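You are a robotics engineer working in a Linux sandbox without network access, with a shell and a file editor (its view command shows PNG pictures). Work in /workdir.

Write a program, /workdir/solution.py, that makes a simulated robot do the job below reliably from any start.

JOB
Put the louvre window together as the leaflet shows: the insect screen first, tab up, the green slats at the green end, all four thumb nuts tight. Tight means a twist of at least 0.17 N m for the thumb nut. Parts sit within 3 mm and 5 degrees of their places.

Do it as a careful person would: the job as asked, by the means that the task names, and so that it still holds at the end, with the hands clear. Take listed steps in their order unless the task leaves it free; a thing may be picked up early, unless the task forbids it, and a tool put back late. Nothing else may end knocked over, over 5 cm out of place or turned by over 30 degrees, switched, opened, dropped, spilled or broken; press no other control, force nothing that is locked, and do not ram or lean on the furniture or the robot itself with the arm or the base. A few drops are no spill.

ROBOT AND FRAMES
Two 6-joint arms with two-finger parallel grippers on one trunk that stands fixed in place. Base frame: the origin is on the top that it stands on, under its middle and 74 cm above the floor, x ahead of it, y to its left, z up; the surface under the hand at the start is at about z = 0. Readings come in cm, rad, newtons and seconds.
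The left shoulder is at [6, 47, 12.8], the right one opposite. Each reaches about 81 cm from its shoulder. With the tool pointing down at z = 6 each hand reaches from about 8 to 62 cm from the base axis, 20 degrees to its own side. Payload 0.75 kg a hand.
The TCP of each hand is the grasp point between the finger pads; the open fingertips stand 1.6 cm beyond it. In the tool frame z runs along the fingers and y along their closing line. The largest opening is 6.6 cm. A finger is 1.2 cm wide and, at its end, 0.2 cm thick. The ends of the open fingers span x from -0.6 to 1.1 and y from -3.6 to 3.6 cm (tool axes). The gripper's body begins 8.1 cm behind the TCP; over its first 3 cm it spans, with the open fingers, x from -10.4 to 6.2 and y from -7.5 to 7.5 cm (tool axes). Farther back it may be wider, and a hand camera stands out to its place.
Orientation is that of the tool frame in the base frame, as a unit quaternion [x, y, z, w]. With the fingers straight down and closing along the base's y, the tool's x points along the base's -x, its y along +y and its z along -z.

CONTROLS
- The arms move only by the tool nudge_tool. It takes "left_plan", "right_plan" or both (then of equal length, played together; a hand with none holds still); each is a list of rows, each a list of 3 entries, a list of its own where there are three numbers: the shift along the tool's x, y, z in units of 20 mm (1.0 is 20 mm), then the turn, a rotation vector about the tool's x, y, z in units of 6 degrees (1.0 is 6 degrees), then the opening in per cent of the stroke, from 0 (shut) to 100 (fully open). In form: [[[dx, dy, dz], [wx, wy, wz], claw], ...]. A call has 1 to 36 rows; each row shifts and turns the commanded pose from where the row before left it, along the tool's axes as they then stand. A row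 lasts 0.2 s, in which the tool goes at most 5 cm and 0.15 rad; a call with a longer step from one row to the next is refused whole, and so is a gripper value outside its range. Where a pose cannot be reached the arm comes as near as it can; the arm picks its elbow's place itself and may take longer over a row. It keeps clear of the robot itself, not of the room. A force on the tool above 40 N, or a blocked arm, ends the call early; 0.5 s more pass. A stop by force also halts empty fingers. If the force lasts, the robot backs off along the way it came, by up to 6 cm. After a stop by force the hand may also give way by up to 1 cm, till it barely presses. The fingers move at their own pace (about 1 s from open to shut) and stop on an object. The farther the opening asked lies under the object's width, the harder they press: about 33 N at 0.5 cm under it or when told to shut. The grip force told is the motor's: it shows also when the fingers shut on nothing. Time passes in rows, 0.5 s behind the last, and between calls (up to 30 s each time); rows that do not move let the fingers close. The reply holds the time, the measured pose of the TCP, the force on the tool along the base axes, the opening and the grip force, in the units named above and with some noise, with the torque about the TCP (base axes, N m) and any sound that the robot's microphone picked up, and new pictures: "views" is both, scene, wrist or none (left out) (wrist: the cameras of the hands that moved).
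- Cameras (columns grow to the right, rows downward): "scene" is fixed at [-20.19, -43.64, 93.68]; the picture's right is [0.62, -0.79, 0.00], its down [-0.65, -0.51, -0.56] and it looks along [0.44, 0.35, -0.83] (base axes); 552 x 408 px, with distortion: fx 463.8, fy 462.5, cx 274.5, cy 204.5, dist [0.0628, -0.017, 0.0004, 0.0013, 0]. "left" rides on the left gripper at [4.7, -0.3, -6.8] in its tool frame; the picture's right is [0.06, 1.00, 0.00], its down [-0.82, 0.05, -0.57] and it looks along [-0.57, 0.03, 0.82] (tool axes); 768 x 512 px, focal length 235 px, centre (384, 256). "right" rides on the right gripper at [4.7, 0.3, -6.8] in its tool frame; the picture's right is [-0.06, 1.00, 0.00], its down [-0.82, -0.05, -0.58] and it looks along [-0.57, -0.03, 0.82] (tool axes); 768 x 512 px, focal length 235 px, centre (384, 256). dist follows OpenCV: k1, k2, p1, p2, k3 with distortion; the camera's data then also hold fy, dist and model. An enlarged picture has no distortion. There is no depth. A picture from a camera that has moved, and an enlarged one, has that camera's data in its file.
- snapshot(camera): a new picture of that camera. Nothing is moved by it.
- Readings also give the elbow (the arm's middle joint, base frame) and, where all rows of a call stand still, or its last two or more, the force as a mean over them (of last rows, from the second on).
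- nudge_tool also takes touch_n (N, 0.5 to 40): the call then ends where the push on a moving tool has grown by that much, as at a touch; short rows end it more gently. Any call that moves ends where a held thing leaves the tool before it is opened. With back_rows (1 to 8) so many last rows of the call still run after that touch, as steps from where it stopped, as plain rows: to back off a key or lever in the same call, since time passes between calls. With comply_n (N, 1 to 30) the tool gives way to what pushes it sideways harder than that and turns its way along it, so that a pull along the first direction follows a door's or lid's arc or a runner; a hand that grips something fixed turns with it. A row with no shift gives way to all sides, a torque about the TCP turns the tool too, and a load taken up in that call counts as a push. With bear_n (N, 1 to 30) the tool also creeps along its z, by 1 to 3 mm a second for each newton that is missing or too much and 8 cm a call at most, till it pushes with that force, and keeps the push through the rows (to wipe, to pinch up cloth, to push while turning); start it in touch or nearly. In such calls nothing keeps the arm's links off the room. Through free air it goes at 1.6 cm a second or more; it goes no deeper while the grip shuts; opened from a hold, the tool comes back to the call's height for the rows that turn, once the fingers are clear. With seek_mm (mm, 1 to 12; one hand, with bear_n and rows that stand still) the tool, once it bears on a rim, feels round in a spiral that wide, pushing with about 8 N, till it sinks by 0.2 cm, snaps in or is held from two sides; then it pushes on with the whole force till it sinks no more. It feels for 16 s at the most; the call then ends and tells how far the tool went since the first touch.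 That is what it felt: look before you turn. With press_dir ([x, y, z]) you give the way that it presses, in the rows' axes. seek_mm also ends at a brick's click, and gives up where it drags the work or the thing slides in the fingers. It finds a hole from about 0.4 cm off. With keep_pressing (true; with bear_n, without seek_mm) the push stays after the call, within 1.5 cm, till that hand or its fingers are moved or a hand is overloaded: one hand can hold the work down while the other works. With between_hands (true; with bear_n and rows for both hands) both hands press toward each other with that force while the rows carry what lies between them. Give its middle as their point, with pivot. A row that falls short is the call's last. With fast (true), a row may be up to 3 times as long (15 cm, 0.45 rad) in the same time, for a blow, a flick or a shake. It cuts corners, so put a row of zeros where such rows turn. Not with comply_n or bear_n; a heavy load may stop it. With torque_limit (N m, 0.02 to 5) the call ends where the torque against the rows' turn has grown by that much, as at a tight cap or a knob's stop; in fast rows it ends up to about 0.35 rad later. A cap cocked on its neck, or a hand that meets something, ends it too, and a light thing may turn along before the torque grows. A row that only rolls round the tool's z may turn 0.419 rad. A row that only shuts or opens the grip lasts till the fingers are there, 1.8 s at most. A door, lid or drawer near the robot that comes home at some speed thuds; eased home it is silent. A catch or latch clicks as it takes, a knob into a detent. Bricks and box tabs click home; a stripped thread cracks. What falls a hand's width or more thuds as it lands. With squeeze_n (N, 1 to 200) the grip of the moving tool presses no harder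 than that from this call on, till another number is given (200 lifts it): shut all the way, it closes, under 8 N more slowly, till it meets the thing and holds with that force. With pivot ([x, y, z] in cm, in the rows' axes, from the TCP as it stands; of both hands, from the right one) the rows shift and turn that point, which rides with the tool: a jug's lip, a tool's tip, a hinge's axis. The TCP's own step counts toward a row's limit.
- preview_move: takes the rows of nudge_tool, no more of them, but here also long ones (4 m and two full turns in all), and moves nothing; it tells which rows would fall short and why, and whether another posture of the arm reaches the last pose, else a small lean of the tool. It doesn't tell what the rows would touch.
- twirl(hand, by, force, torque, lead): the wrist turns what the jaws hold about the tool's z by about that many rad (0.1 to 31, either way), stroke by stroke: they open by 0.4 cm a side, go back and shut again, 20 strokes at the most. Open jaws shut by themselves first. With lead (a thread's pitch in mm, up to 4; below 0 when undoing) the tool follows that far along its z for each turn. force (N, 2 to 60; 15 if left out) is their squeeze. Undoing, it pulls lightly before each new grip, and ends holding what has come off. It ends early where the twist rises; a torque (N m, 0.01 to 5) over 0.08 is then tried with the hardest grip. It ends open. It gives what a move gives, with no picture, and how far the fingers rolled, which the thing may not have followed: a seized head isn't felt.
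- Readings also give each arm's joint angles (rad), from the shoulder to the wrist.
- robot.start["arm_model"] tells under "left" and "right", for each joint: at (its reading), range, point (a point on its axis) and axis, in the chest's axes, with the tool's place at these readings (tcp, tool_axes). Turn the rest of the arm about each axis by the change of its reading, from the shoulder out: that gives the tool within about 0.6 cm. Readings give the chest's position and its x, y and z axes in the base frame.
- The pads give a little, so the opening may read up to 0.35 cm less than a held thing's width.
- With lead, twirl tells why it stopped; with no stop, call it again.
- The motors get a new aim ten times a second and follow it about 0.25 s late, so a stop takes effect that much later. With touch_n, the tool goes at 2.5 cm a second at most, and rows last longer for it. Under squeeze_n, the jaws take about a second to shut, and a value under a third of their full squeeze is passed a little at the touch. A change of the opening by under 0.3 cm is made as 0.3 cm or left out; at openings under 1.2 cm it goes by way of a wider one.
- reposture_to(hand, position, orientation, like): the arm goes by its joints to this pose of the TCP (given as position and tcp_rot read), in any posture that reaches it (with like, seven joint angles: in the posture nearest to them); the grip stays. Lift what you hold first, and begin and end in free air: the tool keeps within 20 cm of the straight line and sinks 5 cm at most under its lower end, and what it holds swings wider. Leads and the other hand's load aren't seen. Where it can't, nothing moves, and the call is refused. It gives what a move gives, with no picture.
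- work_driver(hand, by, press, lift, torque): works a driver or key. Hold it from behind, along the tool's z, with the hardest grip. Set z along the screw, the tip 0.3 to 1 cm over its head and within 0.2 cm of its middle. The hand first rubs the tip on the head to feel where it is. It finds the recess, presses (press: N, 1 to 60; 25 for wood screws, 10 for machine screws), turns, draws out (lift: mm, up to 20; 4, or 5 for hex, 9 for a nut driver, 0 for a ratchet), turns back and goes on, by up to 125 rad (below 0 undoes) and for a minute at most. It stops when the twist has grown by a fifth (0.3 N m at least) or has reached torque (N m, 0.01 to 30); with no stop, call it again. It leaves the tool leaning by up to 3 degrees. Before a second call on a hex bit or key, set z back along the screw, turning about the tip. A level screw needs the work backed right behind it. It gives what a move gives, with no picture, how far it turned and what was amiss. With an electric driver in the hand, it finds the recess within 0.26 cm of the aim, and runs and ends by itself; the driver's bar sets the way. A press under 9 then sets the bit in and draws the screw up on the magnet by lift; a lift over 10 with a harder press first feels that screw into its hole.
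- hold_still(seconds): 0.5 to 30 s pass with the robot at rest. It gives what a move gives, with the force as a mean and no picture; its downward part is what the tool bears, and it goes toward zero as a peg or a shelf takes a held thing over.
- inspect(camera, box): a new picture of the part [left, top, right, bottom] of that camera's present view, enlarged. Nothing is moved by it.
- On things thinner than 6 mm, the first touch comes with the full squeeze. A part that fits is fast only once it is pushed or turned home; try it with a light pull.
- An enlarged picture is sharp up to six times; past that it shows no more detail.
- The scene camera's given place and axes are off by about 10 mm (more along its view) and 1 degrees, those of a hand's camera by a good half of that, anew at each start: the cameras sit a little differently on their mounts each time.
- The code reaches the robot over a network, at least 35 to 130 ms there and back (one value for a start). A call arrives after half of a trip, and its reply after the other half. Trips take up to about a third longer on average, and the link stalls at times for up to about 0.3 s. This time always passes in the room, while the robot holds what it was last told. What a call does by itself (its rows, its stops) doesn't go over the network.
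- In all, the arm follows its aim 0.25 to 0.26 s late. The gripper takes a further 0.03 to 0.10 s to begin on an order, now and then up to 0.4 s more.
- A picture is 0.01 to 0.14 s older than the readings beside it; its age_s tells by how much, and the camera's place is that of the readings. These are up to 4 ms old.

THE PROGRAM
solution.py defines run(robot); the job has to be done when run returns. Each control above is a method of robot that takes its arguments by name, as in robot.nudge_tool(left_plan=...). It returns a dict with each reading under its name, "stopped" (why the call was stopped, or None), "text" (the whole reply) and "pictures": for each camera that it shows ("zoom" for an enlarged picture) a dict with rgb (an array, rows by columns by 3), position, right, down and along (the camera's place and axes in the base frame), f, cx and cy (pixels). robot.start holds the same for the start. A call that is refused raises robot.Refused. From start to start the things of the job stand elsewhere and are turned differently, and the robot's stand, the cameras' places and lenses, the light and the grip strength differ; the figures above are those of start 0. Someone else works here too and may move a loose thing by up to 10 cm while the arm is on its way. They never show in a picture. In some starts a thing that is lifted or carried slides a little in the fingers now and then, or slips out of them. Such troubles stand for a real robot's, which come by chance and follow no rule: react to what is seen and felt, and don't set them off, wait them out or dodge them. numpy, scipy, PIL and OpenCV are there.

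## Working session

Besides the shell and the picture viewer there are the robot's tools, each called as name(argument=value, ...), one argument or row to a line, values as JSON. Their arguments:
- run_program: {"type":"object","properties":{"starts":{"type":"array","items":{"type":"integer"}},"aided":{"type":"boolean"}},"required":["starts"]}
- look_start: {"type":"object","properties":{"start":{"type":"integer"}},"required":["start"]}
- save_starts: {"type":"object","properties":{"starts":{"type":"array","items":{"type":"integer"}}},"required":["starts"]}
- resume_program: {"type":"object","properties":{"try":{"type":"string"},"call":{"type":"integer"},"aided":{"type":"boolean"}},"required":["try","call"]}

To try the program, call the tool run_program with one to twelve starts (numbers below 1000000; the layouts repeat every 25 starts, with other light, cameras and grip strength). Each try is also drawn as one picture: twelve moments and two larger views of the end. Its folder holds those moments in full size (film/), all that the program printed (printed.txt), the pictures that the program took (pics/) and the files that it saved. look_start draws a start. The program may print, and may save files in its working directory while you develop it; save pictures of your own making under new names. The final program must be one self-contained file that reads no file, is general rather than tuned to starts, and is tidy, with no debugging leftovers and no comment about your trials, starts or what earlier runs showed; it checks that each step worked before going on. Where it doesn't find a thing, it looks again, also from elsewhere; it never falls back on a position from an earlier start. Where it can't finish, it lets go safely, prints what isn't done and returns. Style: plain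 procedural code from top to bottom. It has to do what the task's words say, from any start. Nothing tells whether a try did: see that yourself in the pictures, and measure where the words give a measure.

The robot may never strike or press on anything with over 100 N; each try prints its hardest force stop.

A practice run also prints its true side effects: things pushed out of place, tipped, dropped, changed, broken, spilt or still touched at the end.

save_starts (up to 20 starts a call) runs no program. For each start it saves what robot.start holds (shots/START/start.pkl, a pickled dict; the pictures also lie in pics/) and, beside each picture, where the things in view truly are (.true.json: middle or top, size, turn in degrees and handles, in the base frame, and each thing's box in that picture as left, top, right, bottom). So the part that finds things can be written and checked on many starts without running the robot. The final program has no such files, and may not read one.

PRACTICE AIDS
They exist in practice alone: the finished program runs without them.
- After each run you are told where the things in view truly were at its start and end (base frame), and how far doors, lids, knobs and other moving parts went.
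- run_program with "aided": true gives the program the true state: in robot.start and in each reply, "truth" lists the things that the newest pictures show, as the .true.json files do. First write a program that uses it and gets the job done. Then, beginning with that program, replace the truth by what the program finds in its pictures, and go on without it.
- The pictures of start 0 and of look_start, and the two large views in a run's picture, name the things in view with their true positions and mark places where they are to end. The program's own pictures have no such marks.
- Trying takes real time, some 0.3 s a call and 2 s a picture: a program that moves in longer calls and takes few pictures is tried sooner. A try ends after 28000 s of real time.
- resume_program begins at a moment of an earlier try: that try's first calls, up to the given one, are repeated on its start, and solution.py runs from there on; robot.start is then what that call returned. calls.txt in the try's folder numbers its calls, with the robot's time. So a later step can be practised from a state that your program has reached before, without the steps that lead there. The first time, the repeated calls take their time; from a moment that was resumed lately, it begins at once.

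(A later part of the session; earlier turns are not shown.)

run_program(
  starts=[250,252,254,255,256,257,258,259,260,261,262,263],
)

```text
start 250: the program ran to its end; ended at 1355 s after 672 calls; force stops 0; side effects: none; picture: runs/070_start250/film.png
truly, at the start (base frame, cm): louvre frame middle [33.8, -4.6, 4.4], turned -90.0 degrees; insect screen middle [32.8, -26.6, 1.0], turned -87.0 degrees; white slat middle [19.1, 20.6, 3.3], turned -93.0 degrees; white slat middle [27.5, 20.2, 3.3], turned -93.0 degrees; white slat middle [31.7, 20.0, 3.3], turned -93.0 degrees; white slat middle [40.1, 19.6, 3.3], turned -93.0 degrees; green slat middle [23.3, 20.4, 3.3], turned -93.0 degrees; green slat middle [35.9, 19.8, 3.3], turned -93.0 degrees; cover strip middle [33.5, -40.0, 1.6], turned -96.0 degrees; cover strip middle [32.9, -46.2, 1.6], turned -96.0 degrees; thumb nut middle [11.8, 23.3, 0.8], turned -134.0 degrees; thumb nut middle [38.9, 38.7, 0.8], turned -74.0 degrees; thumb nut middle [33.8, 36.3, 0.8], turned -80.0 degrees; thumb nut middle [50.6, 24.6, 0.8], turned -155.0 degrees; slat board middle [29.6, 20.1, 0.9], turned -93.0 degrees; leaflet middle [62.9, -14.0, 13.3], turned -93.0 degrees
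truly, at the end (base frame, cm): louvre frame middle [25.3, -6.1, 4.4], turned 177.0 degrees; insect screen middle [25.4, -6.2, 1.5], turned 177.0 degrees; white slat middle [25.2, -8.0, 4.8], turned -3.0 degrees; white slat middle [25.5, -4.1, 4.8], turned -3.0 degrees; white slat middle [25.7, -0.2, 4.8], turned -3.0 degrees; white slat middle [25.8, 3.7, 4.8], turned -3.0 degrees; green slat middle [24.7, -15.8, 4.8], turned -3.0 degrees; green slat middle [25.0, -11.9, 4.8], turned -3.0 degrees; cover strip middle [15.9, -5.4, 7.6], turned -3.0 degrees; cover strip middle [34.7, -6.6, 7.6], turned -3.0 degrees; thumb nut middle [16.4, 4.4, 8.8], turned -170.0 degrees; thumb nut middle [15.2, -15.5, 8.8], turned -176.0 degrees; thumb nut middle [35.3, 3.3, 8.8], turned -169.0 degrees; thumb nut middle [34.2, -16.6, 8.8], turned 109.0 degrees; strip rest middle [33.2, -43.1, 0.6], turned -96.0 degrees; corroded impeller middle [26.0, 48.0, 1.2], turned -70.0 degrees
A thumb nut is tight, at 0.39 N m.
A thumb nut is tight, at 0.32 N m.
A thumb nut is tight, at 0.44 N m.
A thumb nut is tight, at 0.32 N m.
The louvre window is together.
twists ['0.39', '0.32', '0.44', '0.32'] entered 10 gripped 16 started 4 |  396  784.4 NOTE pass at -4 ;  496  989.5 NOTE pass at -4

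start 252: the program ran to its end; ended at 1375 s after 677 calls; force stops 0; side effects: none; picture: runs/070_start252/film.png
truly, at the start (base frame, cm): louvre frame middle [34.0, -1.9, 4.4], turned -88.0 degrees; insect screen middle [26.7, -23.7, 1.0], turned -86.0 degrees; white slat middle [20.5, 21.5, 3.3], turned -90.0 degrees; white slat middle [28.9, 21.5, 3.3], turned -90.0 degrees; white slat middle [33.1, 21.5, 3.3], turned -90.0 degrees; white slat middle [41.5, 21.5, 3.3], turned -90.0 degrees; green slat middle [24.7, 21.5, 3.3], turned -90.0 degrees; green slat middle [37.3, 21.5, 3.3], turned -90.0 degrees; cover strip middle [39.1, -38.9, 1.6], turned -85.0 degrees; cover strip middle [39.6, -45.1, 1.6], turned -85.0 degrees; thumb nut middle [8.6, 23.8, 0.8], turned 42.0 degrees; thumb nut middle [24.5, 37.7, 0.8], turned -95.0 degrees; thumb nut middle [46.5, 32.4, 0.8], turned -130.0 degrees; thumb nut middle [39.0, 41.1, 0.8], turned 157.0 degrees; slat board middle [31.0, 21.5, 0.9], turned -90.0 degrees; leaflet middle [66.7, -12.8, 13.3], turned -90.0 degrees
truly, at the end (base frame, cm): louvre frame middle [24.1, -3.7, 4.4], turned -173.0 degrees; insect screen middle [24.2, -3.6, 1.5], turned -173.0 degrees; white slat middle [24.4, -5.5, 4.8], turned 7.0 degrees; white slat middle [23.8, -1.7, 4.8], turned 7.0 degrees; white slat middle [23.5, 2.2, 4.8], turned 7.0 degrees; white slat middle [23.0, 6.1, 4.8], turned 7.0 degrees; green slat middle [25.3, -13.3, 4.8], turned 7.0 degrees; green slat middle [24.9, -9.4, 4.8], turned 7.0 degrees; cover strip middle [33.5, -2.6, 7.6], turned 7.0 degrees; cover strip middle [14.7, -4.7, 7.6], turned 7.0 degrees; thumb nut middle [13.5, 5.1, 8.8], turned 25.0 degrees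; thumb nut middle [15.9, -14.7, 8.8], turned -164.0 degrees; thumb nut middle [34.8, -12.4, 8.8], turned 150.0 degrees; thumb nut middle [32.4, 7.4, 8.8], turned 65.0 degrees; corroded impeller middle [26.0, 48.0, 1.2], turned -70.0 degrees; slat board middle [31.0, 21.5, 0.9], turned -90.0 degrees
A thumb nut is tight, at 0.33 N m.
A thumb nut is tight, at 0.39 N m.
A thumb nut is tight, at 0.42 N m.
A thumb nut is tight, at 0.33 N m.
The louvre window is together.
twists ['0.33', '0.39', '0.42', '0.33'] entered 10 gripped 16 started 4 |  390  786.0 NOTE pass at -4 ;  502 1008.5 NOTE pass at -4

start 254: the program ran to its end; ended at 1647 s after 820 calls; force stops 0; side effects: none; picture: runs/070_start254/film.png
truly, at the start (base frame, cm): louvre frame middle [31.8, -4.4, 4.4], turned -90.0 degrees; insect screen middle [35.0, -25.2, 1.0], turned -90.0 degrees; white slat middle [20.4, 20.0, 3.3], turned -85.0 degrees; white slat middle [28.7, 20.7, 3.3], turned -85.0 degrees; white slat middle [32.9, 21.1, 3.3], turned -85.0 degrees; white slat middle [41.3, 21.9, 3.3], turned -85.0 degrees; green slat middle [24.5, 20.3, 3.3], turned -85.0 degrees; green slat middle [37.1, 21.5, 3.3], turned -85.0 degrees; cover strip middle [35.5, -41.0, 1.6], turned -106.0 degrees; cover strip middle [33.8, -46.9, 1.6], turned -106.0 degrees; thumb nut middle [11.2, 29.4, 0.8], turned -10.0 degrees; thumb nut middle [18.6, 38.1, 0.8], turned 109.0 degrees; thumb nut middle [34.0, 37.1, 0.8], turned -100.0 degrees; thumb nut middle [42.9, 41.0, 0.8], turned 62.0 degrees; slat board middle [30.8, 20.9, 0.9], turned -85.0 degrees; leaflet middle [61.6, -11.3, 13.3], turned -98.0 degrees
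truly, at the end (base frame, cm): louvre frame middle [24.4, -7.2, 4.4], turned 177.0 degrees; insect screen middle [24.4, -7.3, 1.5], turned 177.0 degrees; white slat middle [24.2, -9.1, 4.8], turned -3.0 degrees; white slat middle [24.4, -5.2, 4.8], turned -3.0 degrees; white slat middle [24.6, -1.3, 4.8], turned -3.0 degrees; white slat middle [24.8, 2.5, 4.8], turned -3.0 degrees; green slat middle [23.7, -16.9, 4.8], turned -3.0 degrees; green slat middle [24.0, -13.0, 4.8], turned -3.0 degrees; cover strip middle [33.9, -7.7, 7.6], turned -3.0 degrees; cover strip middle [14.9, -6.6, 7.6], turned -3.0 degrees; thumb nut middle [15.4, 3.3, 8.8], turned -38.0 degrees; thumb nut middle [34.4, 2.2, 8.8], turned 172.0 degrees; thumb nut middle [14.3, -16.7, 8.8], turned -43.0 degrees; corroded impeller middle [26.0, 48.0, 1.2], turned -70.0 degrees; strip rest middle [34.7, -44.0, 0.6], turned -106.0 degrees; slat board middle [30.8, 20.9, 0.9], turned -85.0 degrees
A thumb nut is tight, at 0.38 N m.
A thumb nut is tight, at 0.40 N m.
A thumb nut is tight, at 0.38 N m.
A thumb nut is tight, at 0.39 N m.
The louvre window is together.
twists ['0.38', '0.40', '0.38', '0.39'] entered 10 gripped 18 started 6 |   59  128.8 STOP right stopped in row 8 (right hand): the held thing left the tool; the commanded po ;   60  131.3 NOTE lost screen [35.02 -24.17 13.84] from [35.20 -24.95 -0.10] ;   60  131.3 NOTE retry the screen slipped out of the fingers ;   76  161.0 NOTE located screen (0.84 435) [35.23 -25.13 -0.04] [-0.17 0.51 1.02] ;   79  168.6 NOTE retry the screen is no longer where it was ;   95  199.0 NOTE located screen (0.87 388) [27.65 -25.85 -0.07] [-0.21 0.15 0.77] ;  171  351.5 STOP left stopped in row 7 (left hand): the held thing left the tool; the commanded pose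 ;  172  353.3 NOTE lost slat [36.59 23.88 15.33] from [36.79 21.67 0.45] ;  172  353.3 NOTE retry the slat slipped out of the fingers ;  192  392.4 NOTE located slat (0.92 149) [34.72 22.38 3.36] [29.46 31.47 91.35] ;  295  588.2 NOTE take again rack False (0.08 0.00) ;  302  599.0 NOTE take again rack False (0.12 0.01) ;  503  997.6 NOTE pass at -4 ;  603 1204.1 NOTE to the board [18.29 38.09] -8.00 0 ;  625 1242.2 NOTE pass at -4

start 255: the program ran to its end; ended at 1419 s after 674 calls; force stops 0; side effects: none; picture: runs/070_start255/film.png
truly, at the start (base frame, cm): louvre frame middle [34.3, -4.0, 4.4], turned -91.0 degrees; insect screen middle [35.0, -28.0, 1.0], turned -94.0 degrees; white slat middle [18.6, 20.0, 3.3], turned -92.0 degrees; white slat middle [27.0, 19.8, 3.3], turned -92.0 degrees; white slat middle [31.2, 19.6, 3.3], turned -92.0 degrees; white slat middle [39.6, 19.4, 3.3], turned -92.0 degrees; green slat middle [22.8, 19.9, 3.3], turned -92.0 degrees; green slat middle [35.4, 19.5, 3.3], turned -92.0 degrees; cover strip middle [30.9, -41.7, 1.6], turned -92.0 degrees; cover strip middle [30.7, -47.9, 1.6], turned -92.0 degrees; thumb nut middle [28.6, 41.2, 0.8], turned 173.0 degrees; thumb nut middle [24.9, 35.6, 0.8], turned -88.0 degrees; thumb nut middle [35.7, 40.0, 0.8], turned -74.0 degrees; thumb nut middle [35.7, 33.9, 0.8], turned -4.0 degrees; slat board middle [29.1, 19.7, 0.9], turned -92.0 degrees; leaflet middle [61.7, -10.4, 13.3], turned -92.0 degrees
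truly, at the end (base frame, cm): louvre frame middle [24.7, -6.5, 4.4], turned 179.0 degrees; insect screen middle [24.7, -6.5, 1.5], turned 180.0 degrees; white slat middle [24.6, -8.4, 4.8], turned -1.0 degrees; white slat middle [24.7, -4.5, 4.8], turned -1.0 degrees; white slat middle [24.7, -0.6, 4.8], turned -1.0 degrees; white slat middle [24.7, 3.3, 4.8], turned -1.0 degrees; green slat middle [24.5, -16.2, 4.8], turned -1.0 degrees; green slat middle [24.6, -12.3, 4.8], turned -1.0 degrees; cover strip middle [34.2, -6.5, 7.6], turned -1.0 degrees; cover strip middle [15.2, -6.3, 7.6], turned -1.0 degrees; thumb nut middle [15.3, 3.7, 8.8], turned 85.0 degrees; thumb nut middle [34.1, -16.6, 8.8], turned -165.0 degrees; thumb nut middle [15.1, -16.3, 8.8], turned -170.0 degrees; thumb nut middle [34.3, 3.4, 8.8], turned -90.0 degrees; strip rest middle [30.8, -44.8, 0.6], turned -92.0 degrees; corroded impeller middle [26.0, 48.0, 1.2], turned -70.0 degrees
A thumb nut is tight, at 0.31 N m.
A thumb nut is tight, at 0.35 N m.
A thumb nut is tight, at 0.35 N m.
A thumb nut is tight, at 0.34 N m.
The louvre window is together.
twists ['0.31', '0.35', '0.35', '0.34'] entered 10 gripped 16 started 4 |  204  430.8 NOTE slid slat [0.04 0.03 -1.26] [0.77 -0.23 -0.02] ;  395  823.8 NOTE pass at -4 ;  499 1039.2 NOTE pass at -4

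start 256: the program ran to its end; ended at 1444 s after 700 calls; force stops 0; side effects: none; picture: runs/070_start256/film.png
truly, at the start (base frame, cm): louvre frame middle [25.3, -4.4, 4.4], turned -89.0 degrees; insect screen middle [28.1, -25.7, 1.0], turned -90.0 degrees; white slat middle [15.5, 20.5, 3.3], turned -84.0 degrees; white slat middle [23.9, 21.3, 3.3], turned -84.0 degrees; white slat middle [28.0, 21.7, 3.3], turned -84.0 degrees; white slat middle [36.4, 22.5, 3.3], turned -84.0 degrees; green slat middle [19.7, 20.9, 3.3], turned -84.0 degrees; green slat middle [32.2, 22.1, 3.3], turned -84.0 degrees; cover strip middle [33.0, -41.3, 1.6], turned -94.0 degrees; cover strip middle [32.6, -47.5, 1.6], turned -94.0 degrees; thumb nut middle [24.9, 40.5, 0.8], turned 141.0 degrees; thumb nut middle [12.3, 36.5, 0.8], turned -117.0 degrees; thumb nut middle [28.4, 35.6, 0.8], turned -102.0 degrees; thumb nut middle [53.2, 24.1, 0.8], turned -161.0 degrees; leaflet middle [54.6, -10.6, 13.3], turned -91.0 degrees; slat board middle [26.0, 21.5, 0.9], turned -84.0 degrees
truly, at the end (base frame, cm): louvre frame middle [25.0, -6.0, 4.4], turned 176.0 degrees; insect screen middle [25.0, -6.1, 1.5], turned 177.0 degrees; white slat middle [25.0, -7.9, 4.8], turned -4.0 degrees; white slat middle [25.1, -4.0, 4.8], turned -4.0 degrees; white slat middle [25.4, -0.2, 4.8], turned -4.0 degrees; white slat middle [25.5, 3.7, 4.8], turned -4.0 degrees; green slat middle [24.5, -15.7, 4.8], turned -4.0 degrees; green slat middle [24.6, -11.8, 4.8], turned -4.0 degrees; cover strip middle [34.4, -6.5, 7.6], turned -3.0 degrees; cover strip middle [15.5, -5.5, 7.6], turned -4.0 degrees; thumb nut middle [14.9, -15.4, 8.8], turned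 44.0 degrees; thumb nut middle [33.9, -16.6, 8.8], turned -112.0 degrees; thumb nut middle [35.1, 3.4, 8.8], turned -174.0 degrees; thumb nut middle [16.1, 4.5, 8.8], turned 106.0 degrees; corroded impeller middle [21.0, 48.0, 1.2], turned -70.0 degrees; strip rest middle [32.8, -44.4, 0.6], turned -94.0 degrees
A thumb nut is tight, at 0.41 N m.
A thumb nut is tight, at 0.34 N m.
A thumb nut is tight, at 0.31 N m.
A thumb nut is tight, at 0.39 N m.
The louvre window is together.
twists ['0.41', '0.34', '0.31', '0.39'] entered 11 gripped 17 started 4 |  401  819.3 NOTE pass at -4 ;  500 1024.4 NOTE to the board [11.78 36.30] -16.00 0 ;  522 1063.8 NOTE pass at -4

start 257: the program ran to its end; ended at 1467 s after 705 calls; force stops 0; side effects: none; picture: runs/070_start257/film.png
truly, at the start (base frame, cm): louvre frame middle [36.5, -4.0, 4.4], turned -88.0 degrees; insect screen middle [36.7, -26.2, 1.0], turned -93.0 degrees; white slat middle [20.5, 19.4, 3.3], turned -88.0 degrees; white slat middle [28.9, 19.7, 3.3], turned -88.0 degrees; white slat middle [33.1, 19.8, 3.3], turned -88.0 degrees; white slat middle [41.5, 20.0, 3.3], turned -88.0 degrees; green slat middle [24.7, 19.6, 3.3], turned -88.0 degrees; green slat middle [37.3, 19.9, 3.3], turned -88.0 degrees; cover strip middle [36.6, -42.9, 1.6], turned -85.0 degrees; cover strip middle [37.1, -49.1, 1.6], turned -85.0 degrees; thumb nut middle [16.1, 37.2, 0.8], turned 38.0 degrees; thumb nut middle [24.5, 33.7, 0.8], turned -82.0 degrees; thumb nut middle [34.8, 38.8, 0.8], turned -96.0 degrees; thumb nut middle [53.1, 30.5, 0.8], turned -53.0 degrees; slat board middle [31.0, 19.7, 0.9], turned -88.0 degrees; leaflet middle [65.0, -14.7, 13.3], turned -86.0 degrees
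truly, at the end (base frame, cm): louvre frame middle [24.1, -6.2, 4.4], turned 178.0 degrees; insect screen middle [24.3, -6.4, 1.5], turned 178.0 degrees; white slat middle [24.1, -8.1, 4.8], turned -2.0 degrees; white slat middle [24.3, -4.2, 4.8], turned -2.0 degrees; white slat middle [24.2, -0.3, 4.8], turned -2.0 degrees; white slat middle [24.5, 3.6, 4.8], turned -2.0 degrees; green slat middle [23.8, -15.9, 4.8], turned -2.0 degrees; green slat middle [24.0, -12.0, 4.8], turned -2.0 degrees; cover strip middle [33.6, -6.4, 7.6], turned -2.0 degrees; cover strip middle [14.6, -5.9, 7.6], turned -1.0 degrees; thumb nut middle [14.9, 4.1, 8.8], turned -2.0 degrees; thumb nut middle [14.4, -15.9, 8.8], turned -159.0 degrees; thumb nut middle [33.9, 3.5, 8.8], turned 175.0 degrees; corroded impeller middle [26.0, 48.0, 1.2], turned -70.0 degrees; strip rest middle [36.8, -46.0, 0.6], turned -85.0 degrees; slat board middle [30.9, 19.8, 0.9], turned -88.0 degrees
A thumb nut is tight, at 0.35 N m.
A thumb nut is tight, at 0.34 N m.
A thumb nut is tight, at 0.31 N m.
A thumb nut is tight, at 0.33 N m.
The louvre window is together.
twists ['0.35', '0.34', '0.31', '0.33'] entered 10 gripped 16 started 5 |  398  821.5 NOTE pass at -4 ;  497 1031.7 NOTE pass at -4 ;  602 1250.2 NOTE retry the nut is no longer where it was

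start 258: the program ran to its end; ended at 1544 s after 725 calls; force stops 0; side effects: none; picture: runs/070_start258/film.png
truly, at the start (base frame, cm): louvre frame middle [36.0, -3.7, 4.4], turned -92.0 degrees; insect screen middle [35.5, -24.9, 1.0], turned -91.0 degrees; white slat middle [16.7, 22.2, 3.3], turned -97.0 degrees; white slat middle [25.0, 21.1, 3.3], turned -97.0 degrees; white slat middle [29.2, 20.6, 3.3], turned -97.0 degrees; white slat middle [37.5, 19.6, 3.3], turned -97.0 degrees; green slat middle [20.8, 21.6, 3.3], turned -97.0 degrees; green slat middle [33.3, 20.1, 3.3], turned -97.0 degrees; cover strip middle [35.0, -38.8, 1.6], turned -93.0 degrees; cover strip middle [34.7, -45.0, 1.6], turned -93.0 degrees; thumb nut middle [6.6, 22.7, 0.8], turned -9.0 degrees; thumb nut middle [19.8, 35.6, 0.8], turned -54.0 degrees; thumb nut middle [44.7, 27.6, 0.8], turned -111.0 degrees; thumb nut middle [50.2, 34.3, 0.8], turned 85.0 degrees; slat board middle [27.1, 20.9, 0.9], turned -97.0 degrees; leaflet middle [67.1, -12.3, 13.3], turned -105.0 degrees
truly, at the end (base frame, cm): louvre frame middle [24.1, -6.1, 4.4], turned 178.0 degrees; insect screen middle [24.3, -6.1, 1.5], turned 178.0 degrees; white slat middle [24.0, -8.0, 4.8], turned -2.0 degrees; white slat middle [24.3, -4.1, 4.8], turned -2.0 degrees; white slat middle [24.3, -0.2, 4.8], turned -2.0 degrees; white slat middle [24.5, 3.7, 4.8], turned -2.0 degrees; green slat middle [23.8, -15.8, 4.8], turned -2.0 degrees; green slat middle [23.9, -11.9, 4.8], turned -2.0 degrees; cover strip middle [14.6, -5.6, 7.6], turned -2.0 degrees; cover strip middle [33.6, -6.4, 7.6], turned -2.0 degrees; thumb nut middle [15.0, 4.3, 8.8], turned -39.0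 degrees; thumb nut middle [33.9, 3.6, 8.8], turned -114.0 degrees; thumb nut middle [14.3, -15.7, 8.8], turned 162.0 degrees; corroded impeller middle [26.0, 48.0, 1.2], turned -70.0 degrees; strip rest middle [34.8, -41.9, 0.6], turned -93.0 degrees; slat board middle [27.1, 20.9, 0.9], turned -97.0 degrees
A thumb nut is tight, at 0.40 N m.
A thumb nut is tight, at 0.35 N m.
A thumb nut is tight, at 0.38 N m.
A thumb nut is tight, at 0.37 N m.
The louvre window is together.
twists ['0.40', '0.35', '0.38', '0.37'] entered 10 gripped 17 started 4 |   63  140.2 NOTE slid screen [0.00 -0.02 -0.66] [-0.64 0.26 0.05] ;  194  410.4 STOP left stopped in row 6 (left hand): the held thing left the tool; the commanded pose ;  195  412.1 NOTE lost slat [29.57 22.91 14.59] from [29.31 20.50 0.45] ;  195  412.1 NOTE retry the slat slipped out of the fingers ;  216  454.2 NOTE located slat (0.95 232) [32.39 20.39 1.85] [1.10 0.56 82.60] ;  454  963.1 NOTE pass at -4 ;  554 1173.6 NOTE pass at -4

start 259: the program ran to its end; ended at 1360 s after 662 calls; force stops 0; side effects: none; picture: runs/070_start259/film.png
truly, at the start (base frame, cm): louvre frame middle [36.6, -3.6, 4.4], turned -93.0 degrees; insect screen middle [38.8, -25.4, 1.0], turned -89.0 degrees; white slat middle [26.3, 21.8, 3.3], turned -95.0 degrees; white slat middle [34.7, 21.1, 3.3], turned -95.0 degrees; white slat middle [38.8, 20.8, 3.3], turned -95.0 degrees; white slat middle [47.2, 20.1, 3.3], turned -95.0 degrees; green slat middle [30.5, 21.5, 3.3], turned -95.0 degrees; green slat middle [43.0, 20.5, 3.3], turned -95.0 degrees; cover strip middle [36.3, -39.8, 1.6], turned -79.0 degrees; cover strip middle [37.5, -45.9, 1.6], turned -79.0 degrees; thumb nut middle [17.4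, 26.0, 0.8], turned -122.0 degrees; thumb nut middle [19.9, 32.0, 0.8], turned -101.0 degrees; thumb nut middle [22.7, 38.6, 0.8], turned -128.0 degrees; thumb nut middle [33.9, 38.1, 0.8], turned 160.0 degrees; slat board middle [36.7, 21.0, 0.9], turned -95.0 degrees; leaflet middle [66.3, -13.4, 13.3], turned -85.0 degrees
truly, at the end (base frame, cm): louvre frame middle [24.0, -4.3, 4.4], turned -173.0 degrees; insect screen middle [24.1, -4.2, 1.5], turned -173.0 degrees; white slat middle [24.2, -6.2, 4.8], turned 7.0 degrees; white slat middle [23.7, -2.4, 4.8], turned 7.0 degrees; white slat middle [23.4, 1.5, 4.8], turned 7.0 degrees; white slat middle [22.8, 5.4, 4.8], turned 7.0 degrees; green slat middle [25.1, -14.0, 4.8], turned 7.0 degrees; green slat middle [24.6, -10.1, 4.8], turned 7.0 degrees; cover strip middle [33.5, -3.2, 7.6], turned 7.0 degrees; cover strip middle [14.5, -5.4, 7.6], turned 6.0 degrees; thumb nut middle [13.4, 4.5, 8.8], turned -168.0 degrees; thumb nut middle [15.7, -15.3, 8.8], turned 163.0 degrees; thumb nut middle [32.3, 6.7, 8.8], turned 70.0 degrees; corroded impeller middle [26.0, 48.0, 1.2], turned -70.0 degrees; strip rest middle [36.9, -42.8, 0.6], turned -79.0 degrees; slat board middle [36.7, 21.0, 0.9], turned -95.0 degrees
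A thumb nut is tight, at 0.43 N m.
A thumb nut is tight, at 0.33 N m.
A thumb nut is tight, at 0.32 N m.
A thumb nut is tight, at 0.41 N m.
The louvre window is together.
twists ['0.43', '0.33', '0.32', '0.41'] entered 10 gripped 16 started 4 |  388  789.7 NOTE pass at -4 ;  490  997.9 NOTE pass at -4

start 260: the program ran to its end; ended at 1515 s after 737 calls; force stops 0; side effects: none; picture: runs/070_start260/film.png
truly, at the start (base frame, cm): louvre frame middle [31.0, -7.7, 4.4], turned -85.0 degrees; insect screen middle [35.7, -30.5, 1.0], turned -85.0 degrees; white slat middle [21.2, 16.1, 3.3], turned -90.0 degrees; white slat middle [29.6, 16.1, 3.3], turned -90.0 degrees; white slat middle [33.8, 16.1, 3.3], turned -90.0 degrees; white slat middle [42.2, 16.1, 3.3], turned -90.0 degrees; green slat middle [25.4, 16.1, 3.3], turned -90.0 degrees; green slat middle [38.0, 16.1, 3.3], turned -90.0 degrees; cover strip middle [32.6, -46.5, 1.6], turned -88.0 degrees; cover strip middle [32.8, -52.7, 1.6], turned -88.0 degrees; thumb nut middle [5.2, 13.9, 0.8], turned 167.0 degrees; thumb nut middle [30.3, 35.4, 0.8], turned -99.0 degrees; thumb nut middle [24.5, 32.5, 0.8], turned -52.0 degrees; thumb nut middle [52.1, 18.8, 0.8], turned -121.0 degrees; slat board middle [31.7, 16.1, 0.9], turned -90.0 degrees; leaflet middle [64.9, -20.9, 13.3], turned -96.0 degrees
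truly, at the end (base frame, cm): louvre frame middle [24.7, -11.2, 4.4], turned 176.0 degrees; insect screen middle [24.8, -11.3, 1.5], turned 176.0 degrees; white slat middle [24.5, -13.1, 4.8], turned -4.0 degrees; white slat middle [24.7, -9.2, 4.8], turned -4.0 degrees; white slat middle [25.0, -5.3, 4.8], turned -4.0 degrees; white slat middle [25.4, -1.4, 4.8], turned -4.0 degrees; green slat middle [23.9, -20.8, 4.8], turned -4.0 degrees; green slat middle [24.2, -16.9, 4.8], turned -4.0 degrees; cover strip middle [34.1, -11.8, 7.6], turned -4.0 degrees; cover strip middle [15.3, -10.5, 7.6], turned -4.0 degrees; thumb nut middle [15.8, -0.5, 8.8], turned 135.0 degrees; thumb nut middle [34.8, -1.8, 8.8], turned 168.0 degrees; thumb nut middle [14.5, -20.5, 8.8], turned -137.0 degrees; corroded impeller middle [26.0, 43.0, 1.2], turned -70.0 degrees; pump cover middle [24.0, 62.0, 16.6], turned -90.0 degrees; cover nut middle [19.6, 62.0, 16.7], turned -90.0 degrees
A thumb nut is tight, at 0.31 N m.
A thumb nut is tight, at 0.43 N m.
A thumb nut is tight, at 0.36 N m.
A thumb nut is tight, at 0.42 N m.
The louvre window is together.
twists ['0.31', '0.43', '0.36', '0.42'] entered 11 gripped 18 started 4 |  254  519.2 NOTE slid strip [0.11 -0.01 -0.67] [0.22 6.60 -0.26] ;  315  634.5 NOTE pass at -4 ;  416  847.5 NOTE pass at -4 ;  514 1053.5 NOTE retry the nut is no longer where it was ;  539 1101.3 NOTE pass at -4 ;  646 1320.7 NOTE pass at -4

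start 261: the program ran to its end; ended at 1418 s after 691 calls; force stops 0; side effects: none; picture: runs/070_start261/film.png
truly, at the start (base frame, cm): louvre frame middle [28.4, -2.8, 4.4], turned -83.0 degrees; insect screen middle [28.1, -28.1, 1.0], turned -91.0 degrees; white slat middle [15.9, 22.2, 3.3], turned -93.0 degrees; white slat middle [24.2, 21.8, 3.3], turned -93.0 degrees; white slat middle [28.4, 21.5, 3.3], turned -93.0 degrees; white slat middle [36.8, 21.1, 3.3], turned -93.0 degrees; green slat middle [20.0, 22.0, 3.3], turned -93.0 degrees; green slat middle [32.6, 21.3, 3.3], turned -93.0 degrees; cover strip middle [33.6, -41.7, 1.6], turned -81.0 degrees; cover strip middle [34.6, -47.8, 1.6], turned -81.0 degrees; thumb nut middle [1.4, 26.8, 0.8], turned 87.0 degrees; thumb nut middle [19.0, 39.1, 0.8], turned -125.0 degrees; thumb nut middle [39.5, 35.9, 0.8], turned -125.0 degrees; thumb nut middle [46.1, 30.3, 0.8], turned 65.0 degrees; slat board middle [26.3, 21.6, 0.9], turned -93.0 degrees; leaflet middle [57.1, -14.3, 13.3], turned -83.0 degrees
truly, at the end (base frame, cm): louvre frame middle [24.0, -5.1, 4.4], turned -179.0 degrees; insect screen middle [24.0, -5.0, 1.5], turned -179.0 degrees; white slat middle [24.1, -7.0, 4.8], turned 1.0 degrees; white slat middle [23.9, -3.1, 4.8], turned 1.0 degrees; white slat middle [23.9, 0.8, 4.8], turned 1.0 degrees; white slat middle [23.8, 4.7, 4.8], turned 1.0 degrees; green slat middle [24.1, -14.8, 4.8], turned 1.0 degrees; green slat middle [24.1, -10.9, 4.8], turned 1.0 degrees; cover strip middle [33.6, -4.8, 7.6], turned 1.0 degrees; cover strip middle [14.4, -5.1, 7.6], turned 1.0 degrees; thumb nut middle [14.3, 4.8, 8.8], turned 82.0 degrees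; thumb nut middle [14.7, -15.2, 8.8], turned -150.0 degrees; thumb nut middle [33.3, 5.1, 8.8], turned 142.0 degrees; thumb nut middle [33.7, -14.9, 8.8], turned -23.0 degrees; corroded impeller middle [21.0, 48.0, 1.2], turned -70.0 degrees; slat board middle [26.1, 21.7, 0.9], turned -93.0 degrees
A thumb nut is tight, at 0.38 N m.
A thumb nut is tight, at 0.33 N m.
A thumb nut is tight, at 0.47 N m.
A thumb nut is tight, at 0.34 N m.
The louvre window is together.
twists ['0.38', '0.33', '0.47', '0.34'] entered 10 gripped 17 started 4 |  394  800.9 NOTE to the board [18.92 39.20] -8.00 0 ;  416  838.3 NOTE pass at -4 ;  511 1034.1 NOTE pass at -4

start 262: the program ran to its end; ended at 1409 s after 685 calls; force stops 0; side effects: none; picture: runs/070_start262/film.png
truly, at the start (base frame, cm): louvre frame middle [31.9, -2.1, 4.4], turned -94.0 degrees; insect screen middle [30.6, -25.1, 1.0], turned -90.0 degrees; white slat middle [20.6, 21.4, 3.3], turned -86.0 degrees; white slat middle [29.0, 21.9, 3.3], turned -86.0 degrees; white slat middle [33.1, 22.2, 3.3], turned -86.0 degrees; white slat middle [41.5, 22.8, 3.3], turned -86.0 degrees; green slat middle [24.8, 21.7, 3.3], turned -86.0 degrees; green slat middle [37.3, 22.5, 3.3], turned -86.0 degrees; cover strip middle [36.3, -39.9, 1.6], turned -81.0 degrees; cover strip middle [37.2, -46.0, 1.6], turned -81.0 degrees; thumb nut middle [12.3, 33.6, 0.8], turned -148.0 degrees; thumb nut middle [21.9, 38.0, 0.8], turned -72.0 degrees; thumb nut middle [36.0, 37.1, 0.8], turned -112.0 degrees; thumb nut middle [48.8, 23.7, 0.8], turned 146.0 degrees; slat board middle [31.1, 22.1, 0.9], turned -86.0 degrees; leaflet middle [65.4, -13.7, 13.3], turned -102.0 degrees
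truly, at the end (base frame, cm): louvre frame middle [25.0, -4.3, 4.4], turned -178.0 degrees; insect screen middle [25.1, -4.2, 1.5], turned -178.0 degrees; white slat middle [25.0, -6.2, 4.8], turned 2.0 degrees; white slat middle [24.9, -2.3, 4.8], turned 2.0 degrees; white slat middle [24.7, 1.6, 4.8], turned 2.0 degrees; white slat middle [24.7, 5.5, 4.8], turned 2.0 degrees; green slat middle [25.4, -14.0, 4.8], turned 2.0 degrees; green slat middle [25.3, -10.1, 4.8], turned 2.0 degrees; cover strip middle [34.6, -3.8, 7.6], turned 2.0 degrees; cover strip middle [15.6, -4.6, 7.6], turned 2.0 degrees; thumb nut middle [15.1, 5.3, 8.8], turned -144.0 degrees; thumb nut middle [15.9, -14.7, 8.8], turned -153.0 degrees; thumb nut middle [34.1, 6.0, 8.8], turned 147.0 degrees; corroded impeller middle [26.0, 48.0, 1.2], turned -70.0 degrees; strip rest middle [36.8, -42.9, 0.6], turned -81.0 degrees; slat board middle [30.8, 22.1, 0.9], turned -86.0 degrees
A thumb nut is tight, at 0.33 N m.
A thumb nut is tight, at 0.44 N m.
A thumb nut is tight, at 0.45 N m.
A thumb nut is tight, at 0.37 N m.
The louvre window is together.
twists ['0.33', '0.44', '0.45', '0.37'] entered 10 gripped 17 started 4 |  385  785.1 NOTE pass at -4 ;  488  998.0 NOTE pass at -4 ;  596 1217.1 NOTE to the board [12.09 33.67] -8.00 0

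start 263: the program ran to its end; ended at 1507 s after 763 calls; force stops 0; side effects: none; picture: runs/070_start263/film.png
truly, at the start (base frame, cm): louvre frame middle [27.4, -7.3, 4.4], turned 102.0 degrees; insect screen middle [35.0, -30.2, 1.0], turned -90.0 degrees; white slat middle [21.4, 19.8, 3.3], turned -94.0 degrees; white slat middle [29.8, 19.3, 3.3], turned -94.0 degrees; white slat middle [34.0, 19.0, 3.3], turned -94.0 degrees; white slat middle [42.4, 18.5, 3.3], turned -94.0 degrees; green slat middle [25.6, 19.6, 3.3], turned -94.0 degrees; green slat middle [38.2, 18.8, 3.3], turned -94.0 degrees; cover strip middle [34.4, -42.3, 1.6], turned -93.0 degrees; cover strip middle [34.1, -48.5, 1.6], turned -93.0 degrees; thumb nut middle [1.5, 21.7, 0.8], turned -9.0 degrees; thumb nut middle [28.6, 33.9, 0.8], turned -55.0 degrees; thumb nut middle [35.3, 34.7, 0.8], turned 136.0 degrees; thumb nut middle [43.3, 38.7, 0.8], turned -33.0 degrees; slat board middle [31.9, 19.2, 0.9], turned -94.0 degrees; leaflet middle [62.8, -25.1, 13.3], turned -98.0 degrees
truly, at the end (base frame, cm): louvre frame middle [25.6, -6.3, 4.4], turned 177.0 degrees; insect screen middle [25.5, -6.2, 1.5], turned -3.0 degrees; white slat middle [25.5, -8.2, 4.8], turned -3.0 degrees; white slat middle [25.6, -4.3, 4.8], turned -3.0 degrees; white slat middle [26.0, -0.4, 4.8], turned -3.0 degrees; white slat middle [26.1, 3.5, 4.8], turned -3.0 degrees; green slat middle [25.0, -16.0, 4.8], turned -3.0 degrees; green slat middle [25.3, -12.1, 4.8], turned -3.0 degrees; cover strip middle [35.1, -6.8, 7.6], turned -3.0 degrees; cover strip middle [16.2, -5.7, 7.6], turned -3.0 degrees; thumb nut middle [16.7, 4.2, 8.8], turned -27.0 degrees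; thumb nut middle [15.5, -15.7, 8.8], turned -146.0 degrees; thumb nut middle [35.7, 3.1, 8.8], turned 54.0 degrees; cover nut middle [27.7, 57.3, 16.7], turned -90.0 degrees; corroded impeller middle [26.0, 43.0, 1.2], turned -70.0 degrees; strip rest middle [34.2, -45.4, 0.6], turned -93.0 degrees
A thumb nut is tight, at 0.37 N m.
A thumb nut is tight, at 0.33 N m.
A thumb nut is tight, at 0.33 N m.
A thumb nut is tight, at 0.36 N m.
The louvre window is together.
twists ['0.37', '0.33', '0.33', '0.36'] entered 11 gripped 16 started 8 |  272  530.5 NOTE retry the strip does not go home ;  438  861.4 NOTE pass at -4 ;  541 1067.8 NOTE pass at -4
```

```bash
cd /workdir && awk '$1>=245 && $1<=300' runs/070_start263/log.txt | grep -v "  settle\|  locate" | cut -c1-230; grep -E "started|boost|mount" runs/070_start263/log.txt | cut -c1-120; echo; awk '$1>=288 && $1<=312' runs/070_start254/log.txt | grep -v "  settle" | cut -c1-200
```

```text
 247  494.7 relate strip ((0.69 666) (0.85 218)) off place [-0.13 -0.01 3.18] [0.09 0.70 0.41] grip [-2.34 0.00 1.77] [0.15 -0.04 -0.11] frame [25.34 -6.42 -0.04] [0.00 0.07 -95.12]
 251  501.5 relate strip ((0.65 532) (0.87 213)) off place [-0.02 0.21 0.51] [0.05 0.20 0.20] grip [-2.32 0.01 1.76] [0.17 -0.01 -0.03] frame [25.56 -6.39 -0.04] [0.22 0.18 -95.20]
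 251  501.5 entered strip [1.12 1.05] (-3.80 -5.00 -1.40)
 252  503.0 reached [0.00 0.10 0.08]
 256  507.7 relate strip ((0.71 671) (0.87 294)) off place [0.07 0.17 0.32] [-0.75 -0.69 0.11] grip [-2.48 -0.06 7.71] [0.22 0.71 -0.09] frame [25.48 -6.40 0.07] [-0.38 0.52 -95.03]
 256  507.7 left strip [0.07 0.19 0.44]
 258  511.2   width 3.02
 259  512.3 reached [0.08 0.14 0.31]
 263  517.0 relate strip ((0.71 666) (0.86 291)) off place [0.08 0.16 0.28] [-0.45 -0.71 0.01] grip [-2.16 -0.11 7.68] [0.44 0.33 0.16] frame [25.48 -6.39 0.04] [-0.32 0.45 -95.07]
 263  517.0 left strip [0.09 0.16 0.40]
 265  520.6   width 3.02
 266  521.8 reached [0.09 0.14 0.26]
 270  526.8 relate strip ((0.69 651) (0.87 288)) off place [0.08 0.15 0.25] [-0.56 -0.66 -0.12] grip [-2.08 -0.10 7.47] [0.45 0.26 0.23] frame [25.44 -6.40 0.04] [-0.32 0.43 -95.08]
 270  526.8 left strip [0.08 0.17 0.36]
 272  530.5   width 3.02
 272  530.5 NOTE retry the strip does not go home
 282  552.9 spot frame 317.90 ((0.74 579 [25.36 -6.36] -94.94) (0.74 579 [25.36 -6.40] -95.02) (0.74 579 [25.36 -6.38] -95.03))
 289  570.1 relate strip ((0.69 679) (0.87 216)) off place [-0.02 -0.01 3.31] [-0.13 0.76 -0.14] grip [-2.31 -0.02 1.56] [0.37 -0.67 0.14] frame [25.33 -6.38 -0.05] [-0.01 0.14 -95.08]
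 293  576.9 relate strip ((0.64 537) (0.89 213)) off place [0.04 0.06 0.66] [-0.73 -0.14 0.11] grip [-2.31 -0.02 1.54] [0.61 -0.01 -0.03] frame [25.40 -6.42 -0.06] [-0.20 0.06 -95.23]
 293  576.9 entered strip [0.91 0.96] (-3.60 -4.90 -2.40)
 294  578.4 reached [-0.00 0.01 0.12]
 298  583.0 relate strip ((0.71 648) (0.86 290)) off place [-0.00 -0.02 0.10] [-0.86 -0.14 0.01] grip [-2.27 -0.10 7.62] [0.85 0.05 -0.22] frame [25.37 -6.40 -0.02] [-0.11 0.04 -94.91]
 298  583.0 left strip [0.00 0.02 0.13]
 300  588.1 SAVED strip-1
   0    0.0 boost 1.10
   0    0.0 mount left 0.75 [4.53 -0.33 -6.69]
   0    0.0 boost 0.86
   0    0.0 mount right 0.56 [4.28 0.03 -6.16]
  22   46.9 mount right 0.52 [4.27 0.07 -6.16]
  42   97.3 mount left 0.52 [4.54 -0.34 -6.71]
 353  690.1 started [0.20 -0.21 0.02] (3.40 -3.70 -0.70)
 361  703.7 started [0.11 -0.04 -0.18] (1.60 -3.20 4.00)
 414  816.6 STOP left stopped in row 21 (left hand): the torque grew by the amount asked; the commanded pose is now the 
 471  925.9 started [-0.10 -0.10 -0.22] (-2.60 -2.00 15.80)
 518 1028.0 STOP right stopped in row 19 (right hand): the torque grew by the amount asked; the commanded pose is now th
 575 1136.7 started [-0.01 -0.08 -0.28] (-1.10 -0.40 14.30)
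 620 1235.4 STOP right stopped in row 17 (right hand): the torque grew by the amount asked; the commanded pose is now th
 658 1305.5 started [0.13 -0.15 0.00] (0.40 0.40 15.30)
 664 1314.3 started [0.09 -0.21 0.02] (0.60 0.00 15.30)
 671 1325.8 started [0.24 -0.09 -0.02] (0.60 2.30 9.80)
 677 1334.5 started [-0.11 -0.06 -0.22] (-1.50 3.40 14.50)
 730 1454.7 STOP left stopped in row 16 (left hand): the torque grew by the amount asked; the commanded pose is now the 

 288  572.8 relate slat ((0.72 709) (0.95 120)) off place [0.09 0.02 -0.00] [-0.39 0.16 0.15] grip [-2.51 0.14 10.36] [-0.32 -0.28 -0.11] frame [25.18 -6.60 -0.06] [0.27 0.03 -93.41]
 288  572.8 left slat [0.10 0.08 0.03]
 288  572.8 SAVED slat4
 291  580.8 spot rack 101.75 ((0.74 187 [30.58 20.89] -84.21) (0.74 187 [30.55 20.94] -84.31) (0.74 187 [30.56 20.94] -84.28))
 295  588.2 spot rack 68.75 ((0.38 132 [30.38 21.09] -85.39))
 295  588.2 NOTE take again rack False (0.08 0.00)
 299  594.2 spot rack 106.70 ((0.73 193 [30.59 20.89] -84.13) (0.73 159 [30.22 24.25] -84.09) (0.70 161 [30.28 23.50] -84.27))
 302  599.0 spot rack 69.85 ((0.39 129 [30.39 21.13] -85.45))
 302  599.0 NOTE take again rack False (0.12 0.01)
 306  605.1 spot rack 106.15 ((0.75 192 [30.57 20.88] -84.16) (0.74 158 [30.21 24.17] -84.17) (0.72 159 [30.25 23.59] -84.32))
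 309  609.8 spot rack 68.20 ((0.60 122 [30.57 20.96] -84.31))
 309  609.8 gripped rack [-0.10 -0.04 0.01]
 310  611.3   width 0.20
```

```bash
cd /workdir && ls runs/070_start254/o | grep -E "^0(295|309).*jpg"; python3 - <<'EOF'
import cv2,glob,numpy as np
a=[cv2.imread(glob.glob(f'/workdir/runs/070_start254/o/0{k}_*.jpg')[0]) for k in (295,309)]
cv2.imwrite('/workdir/v/a.jpg',np.hstack(a))
EOF
```

```text
0295_6.jpg
0309_0.jpg
```

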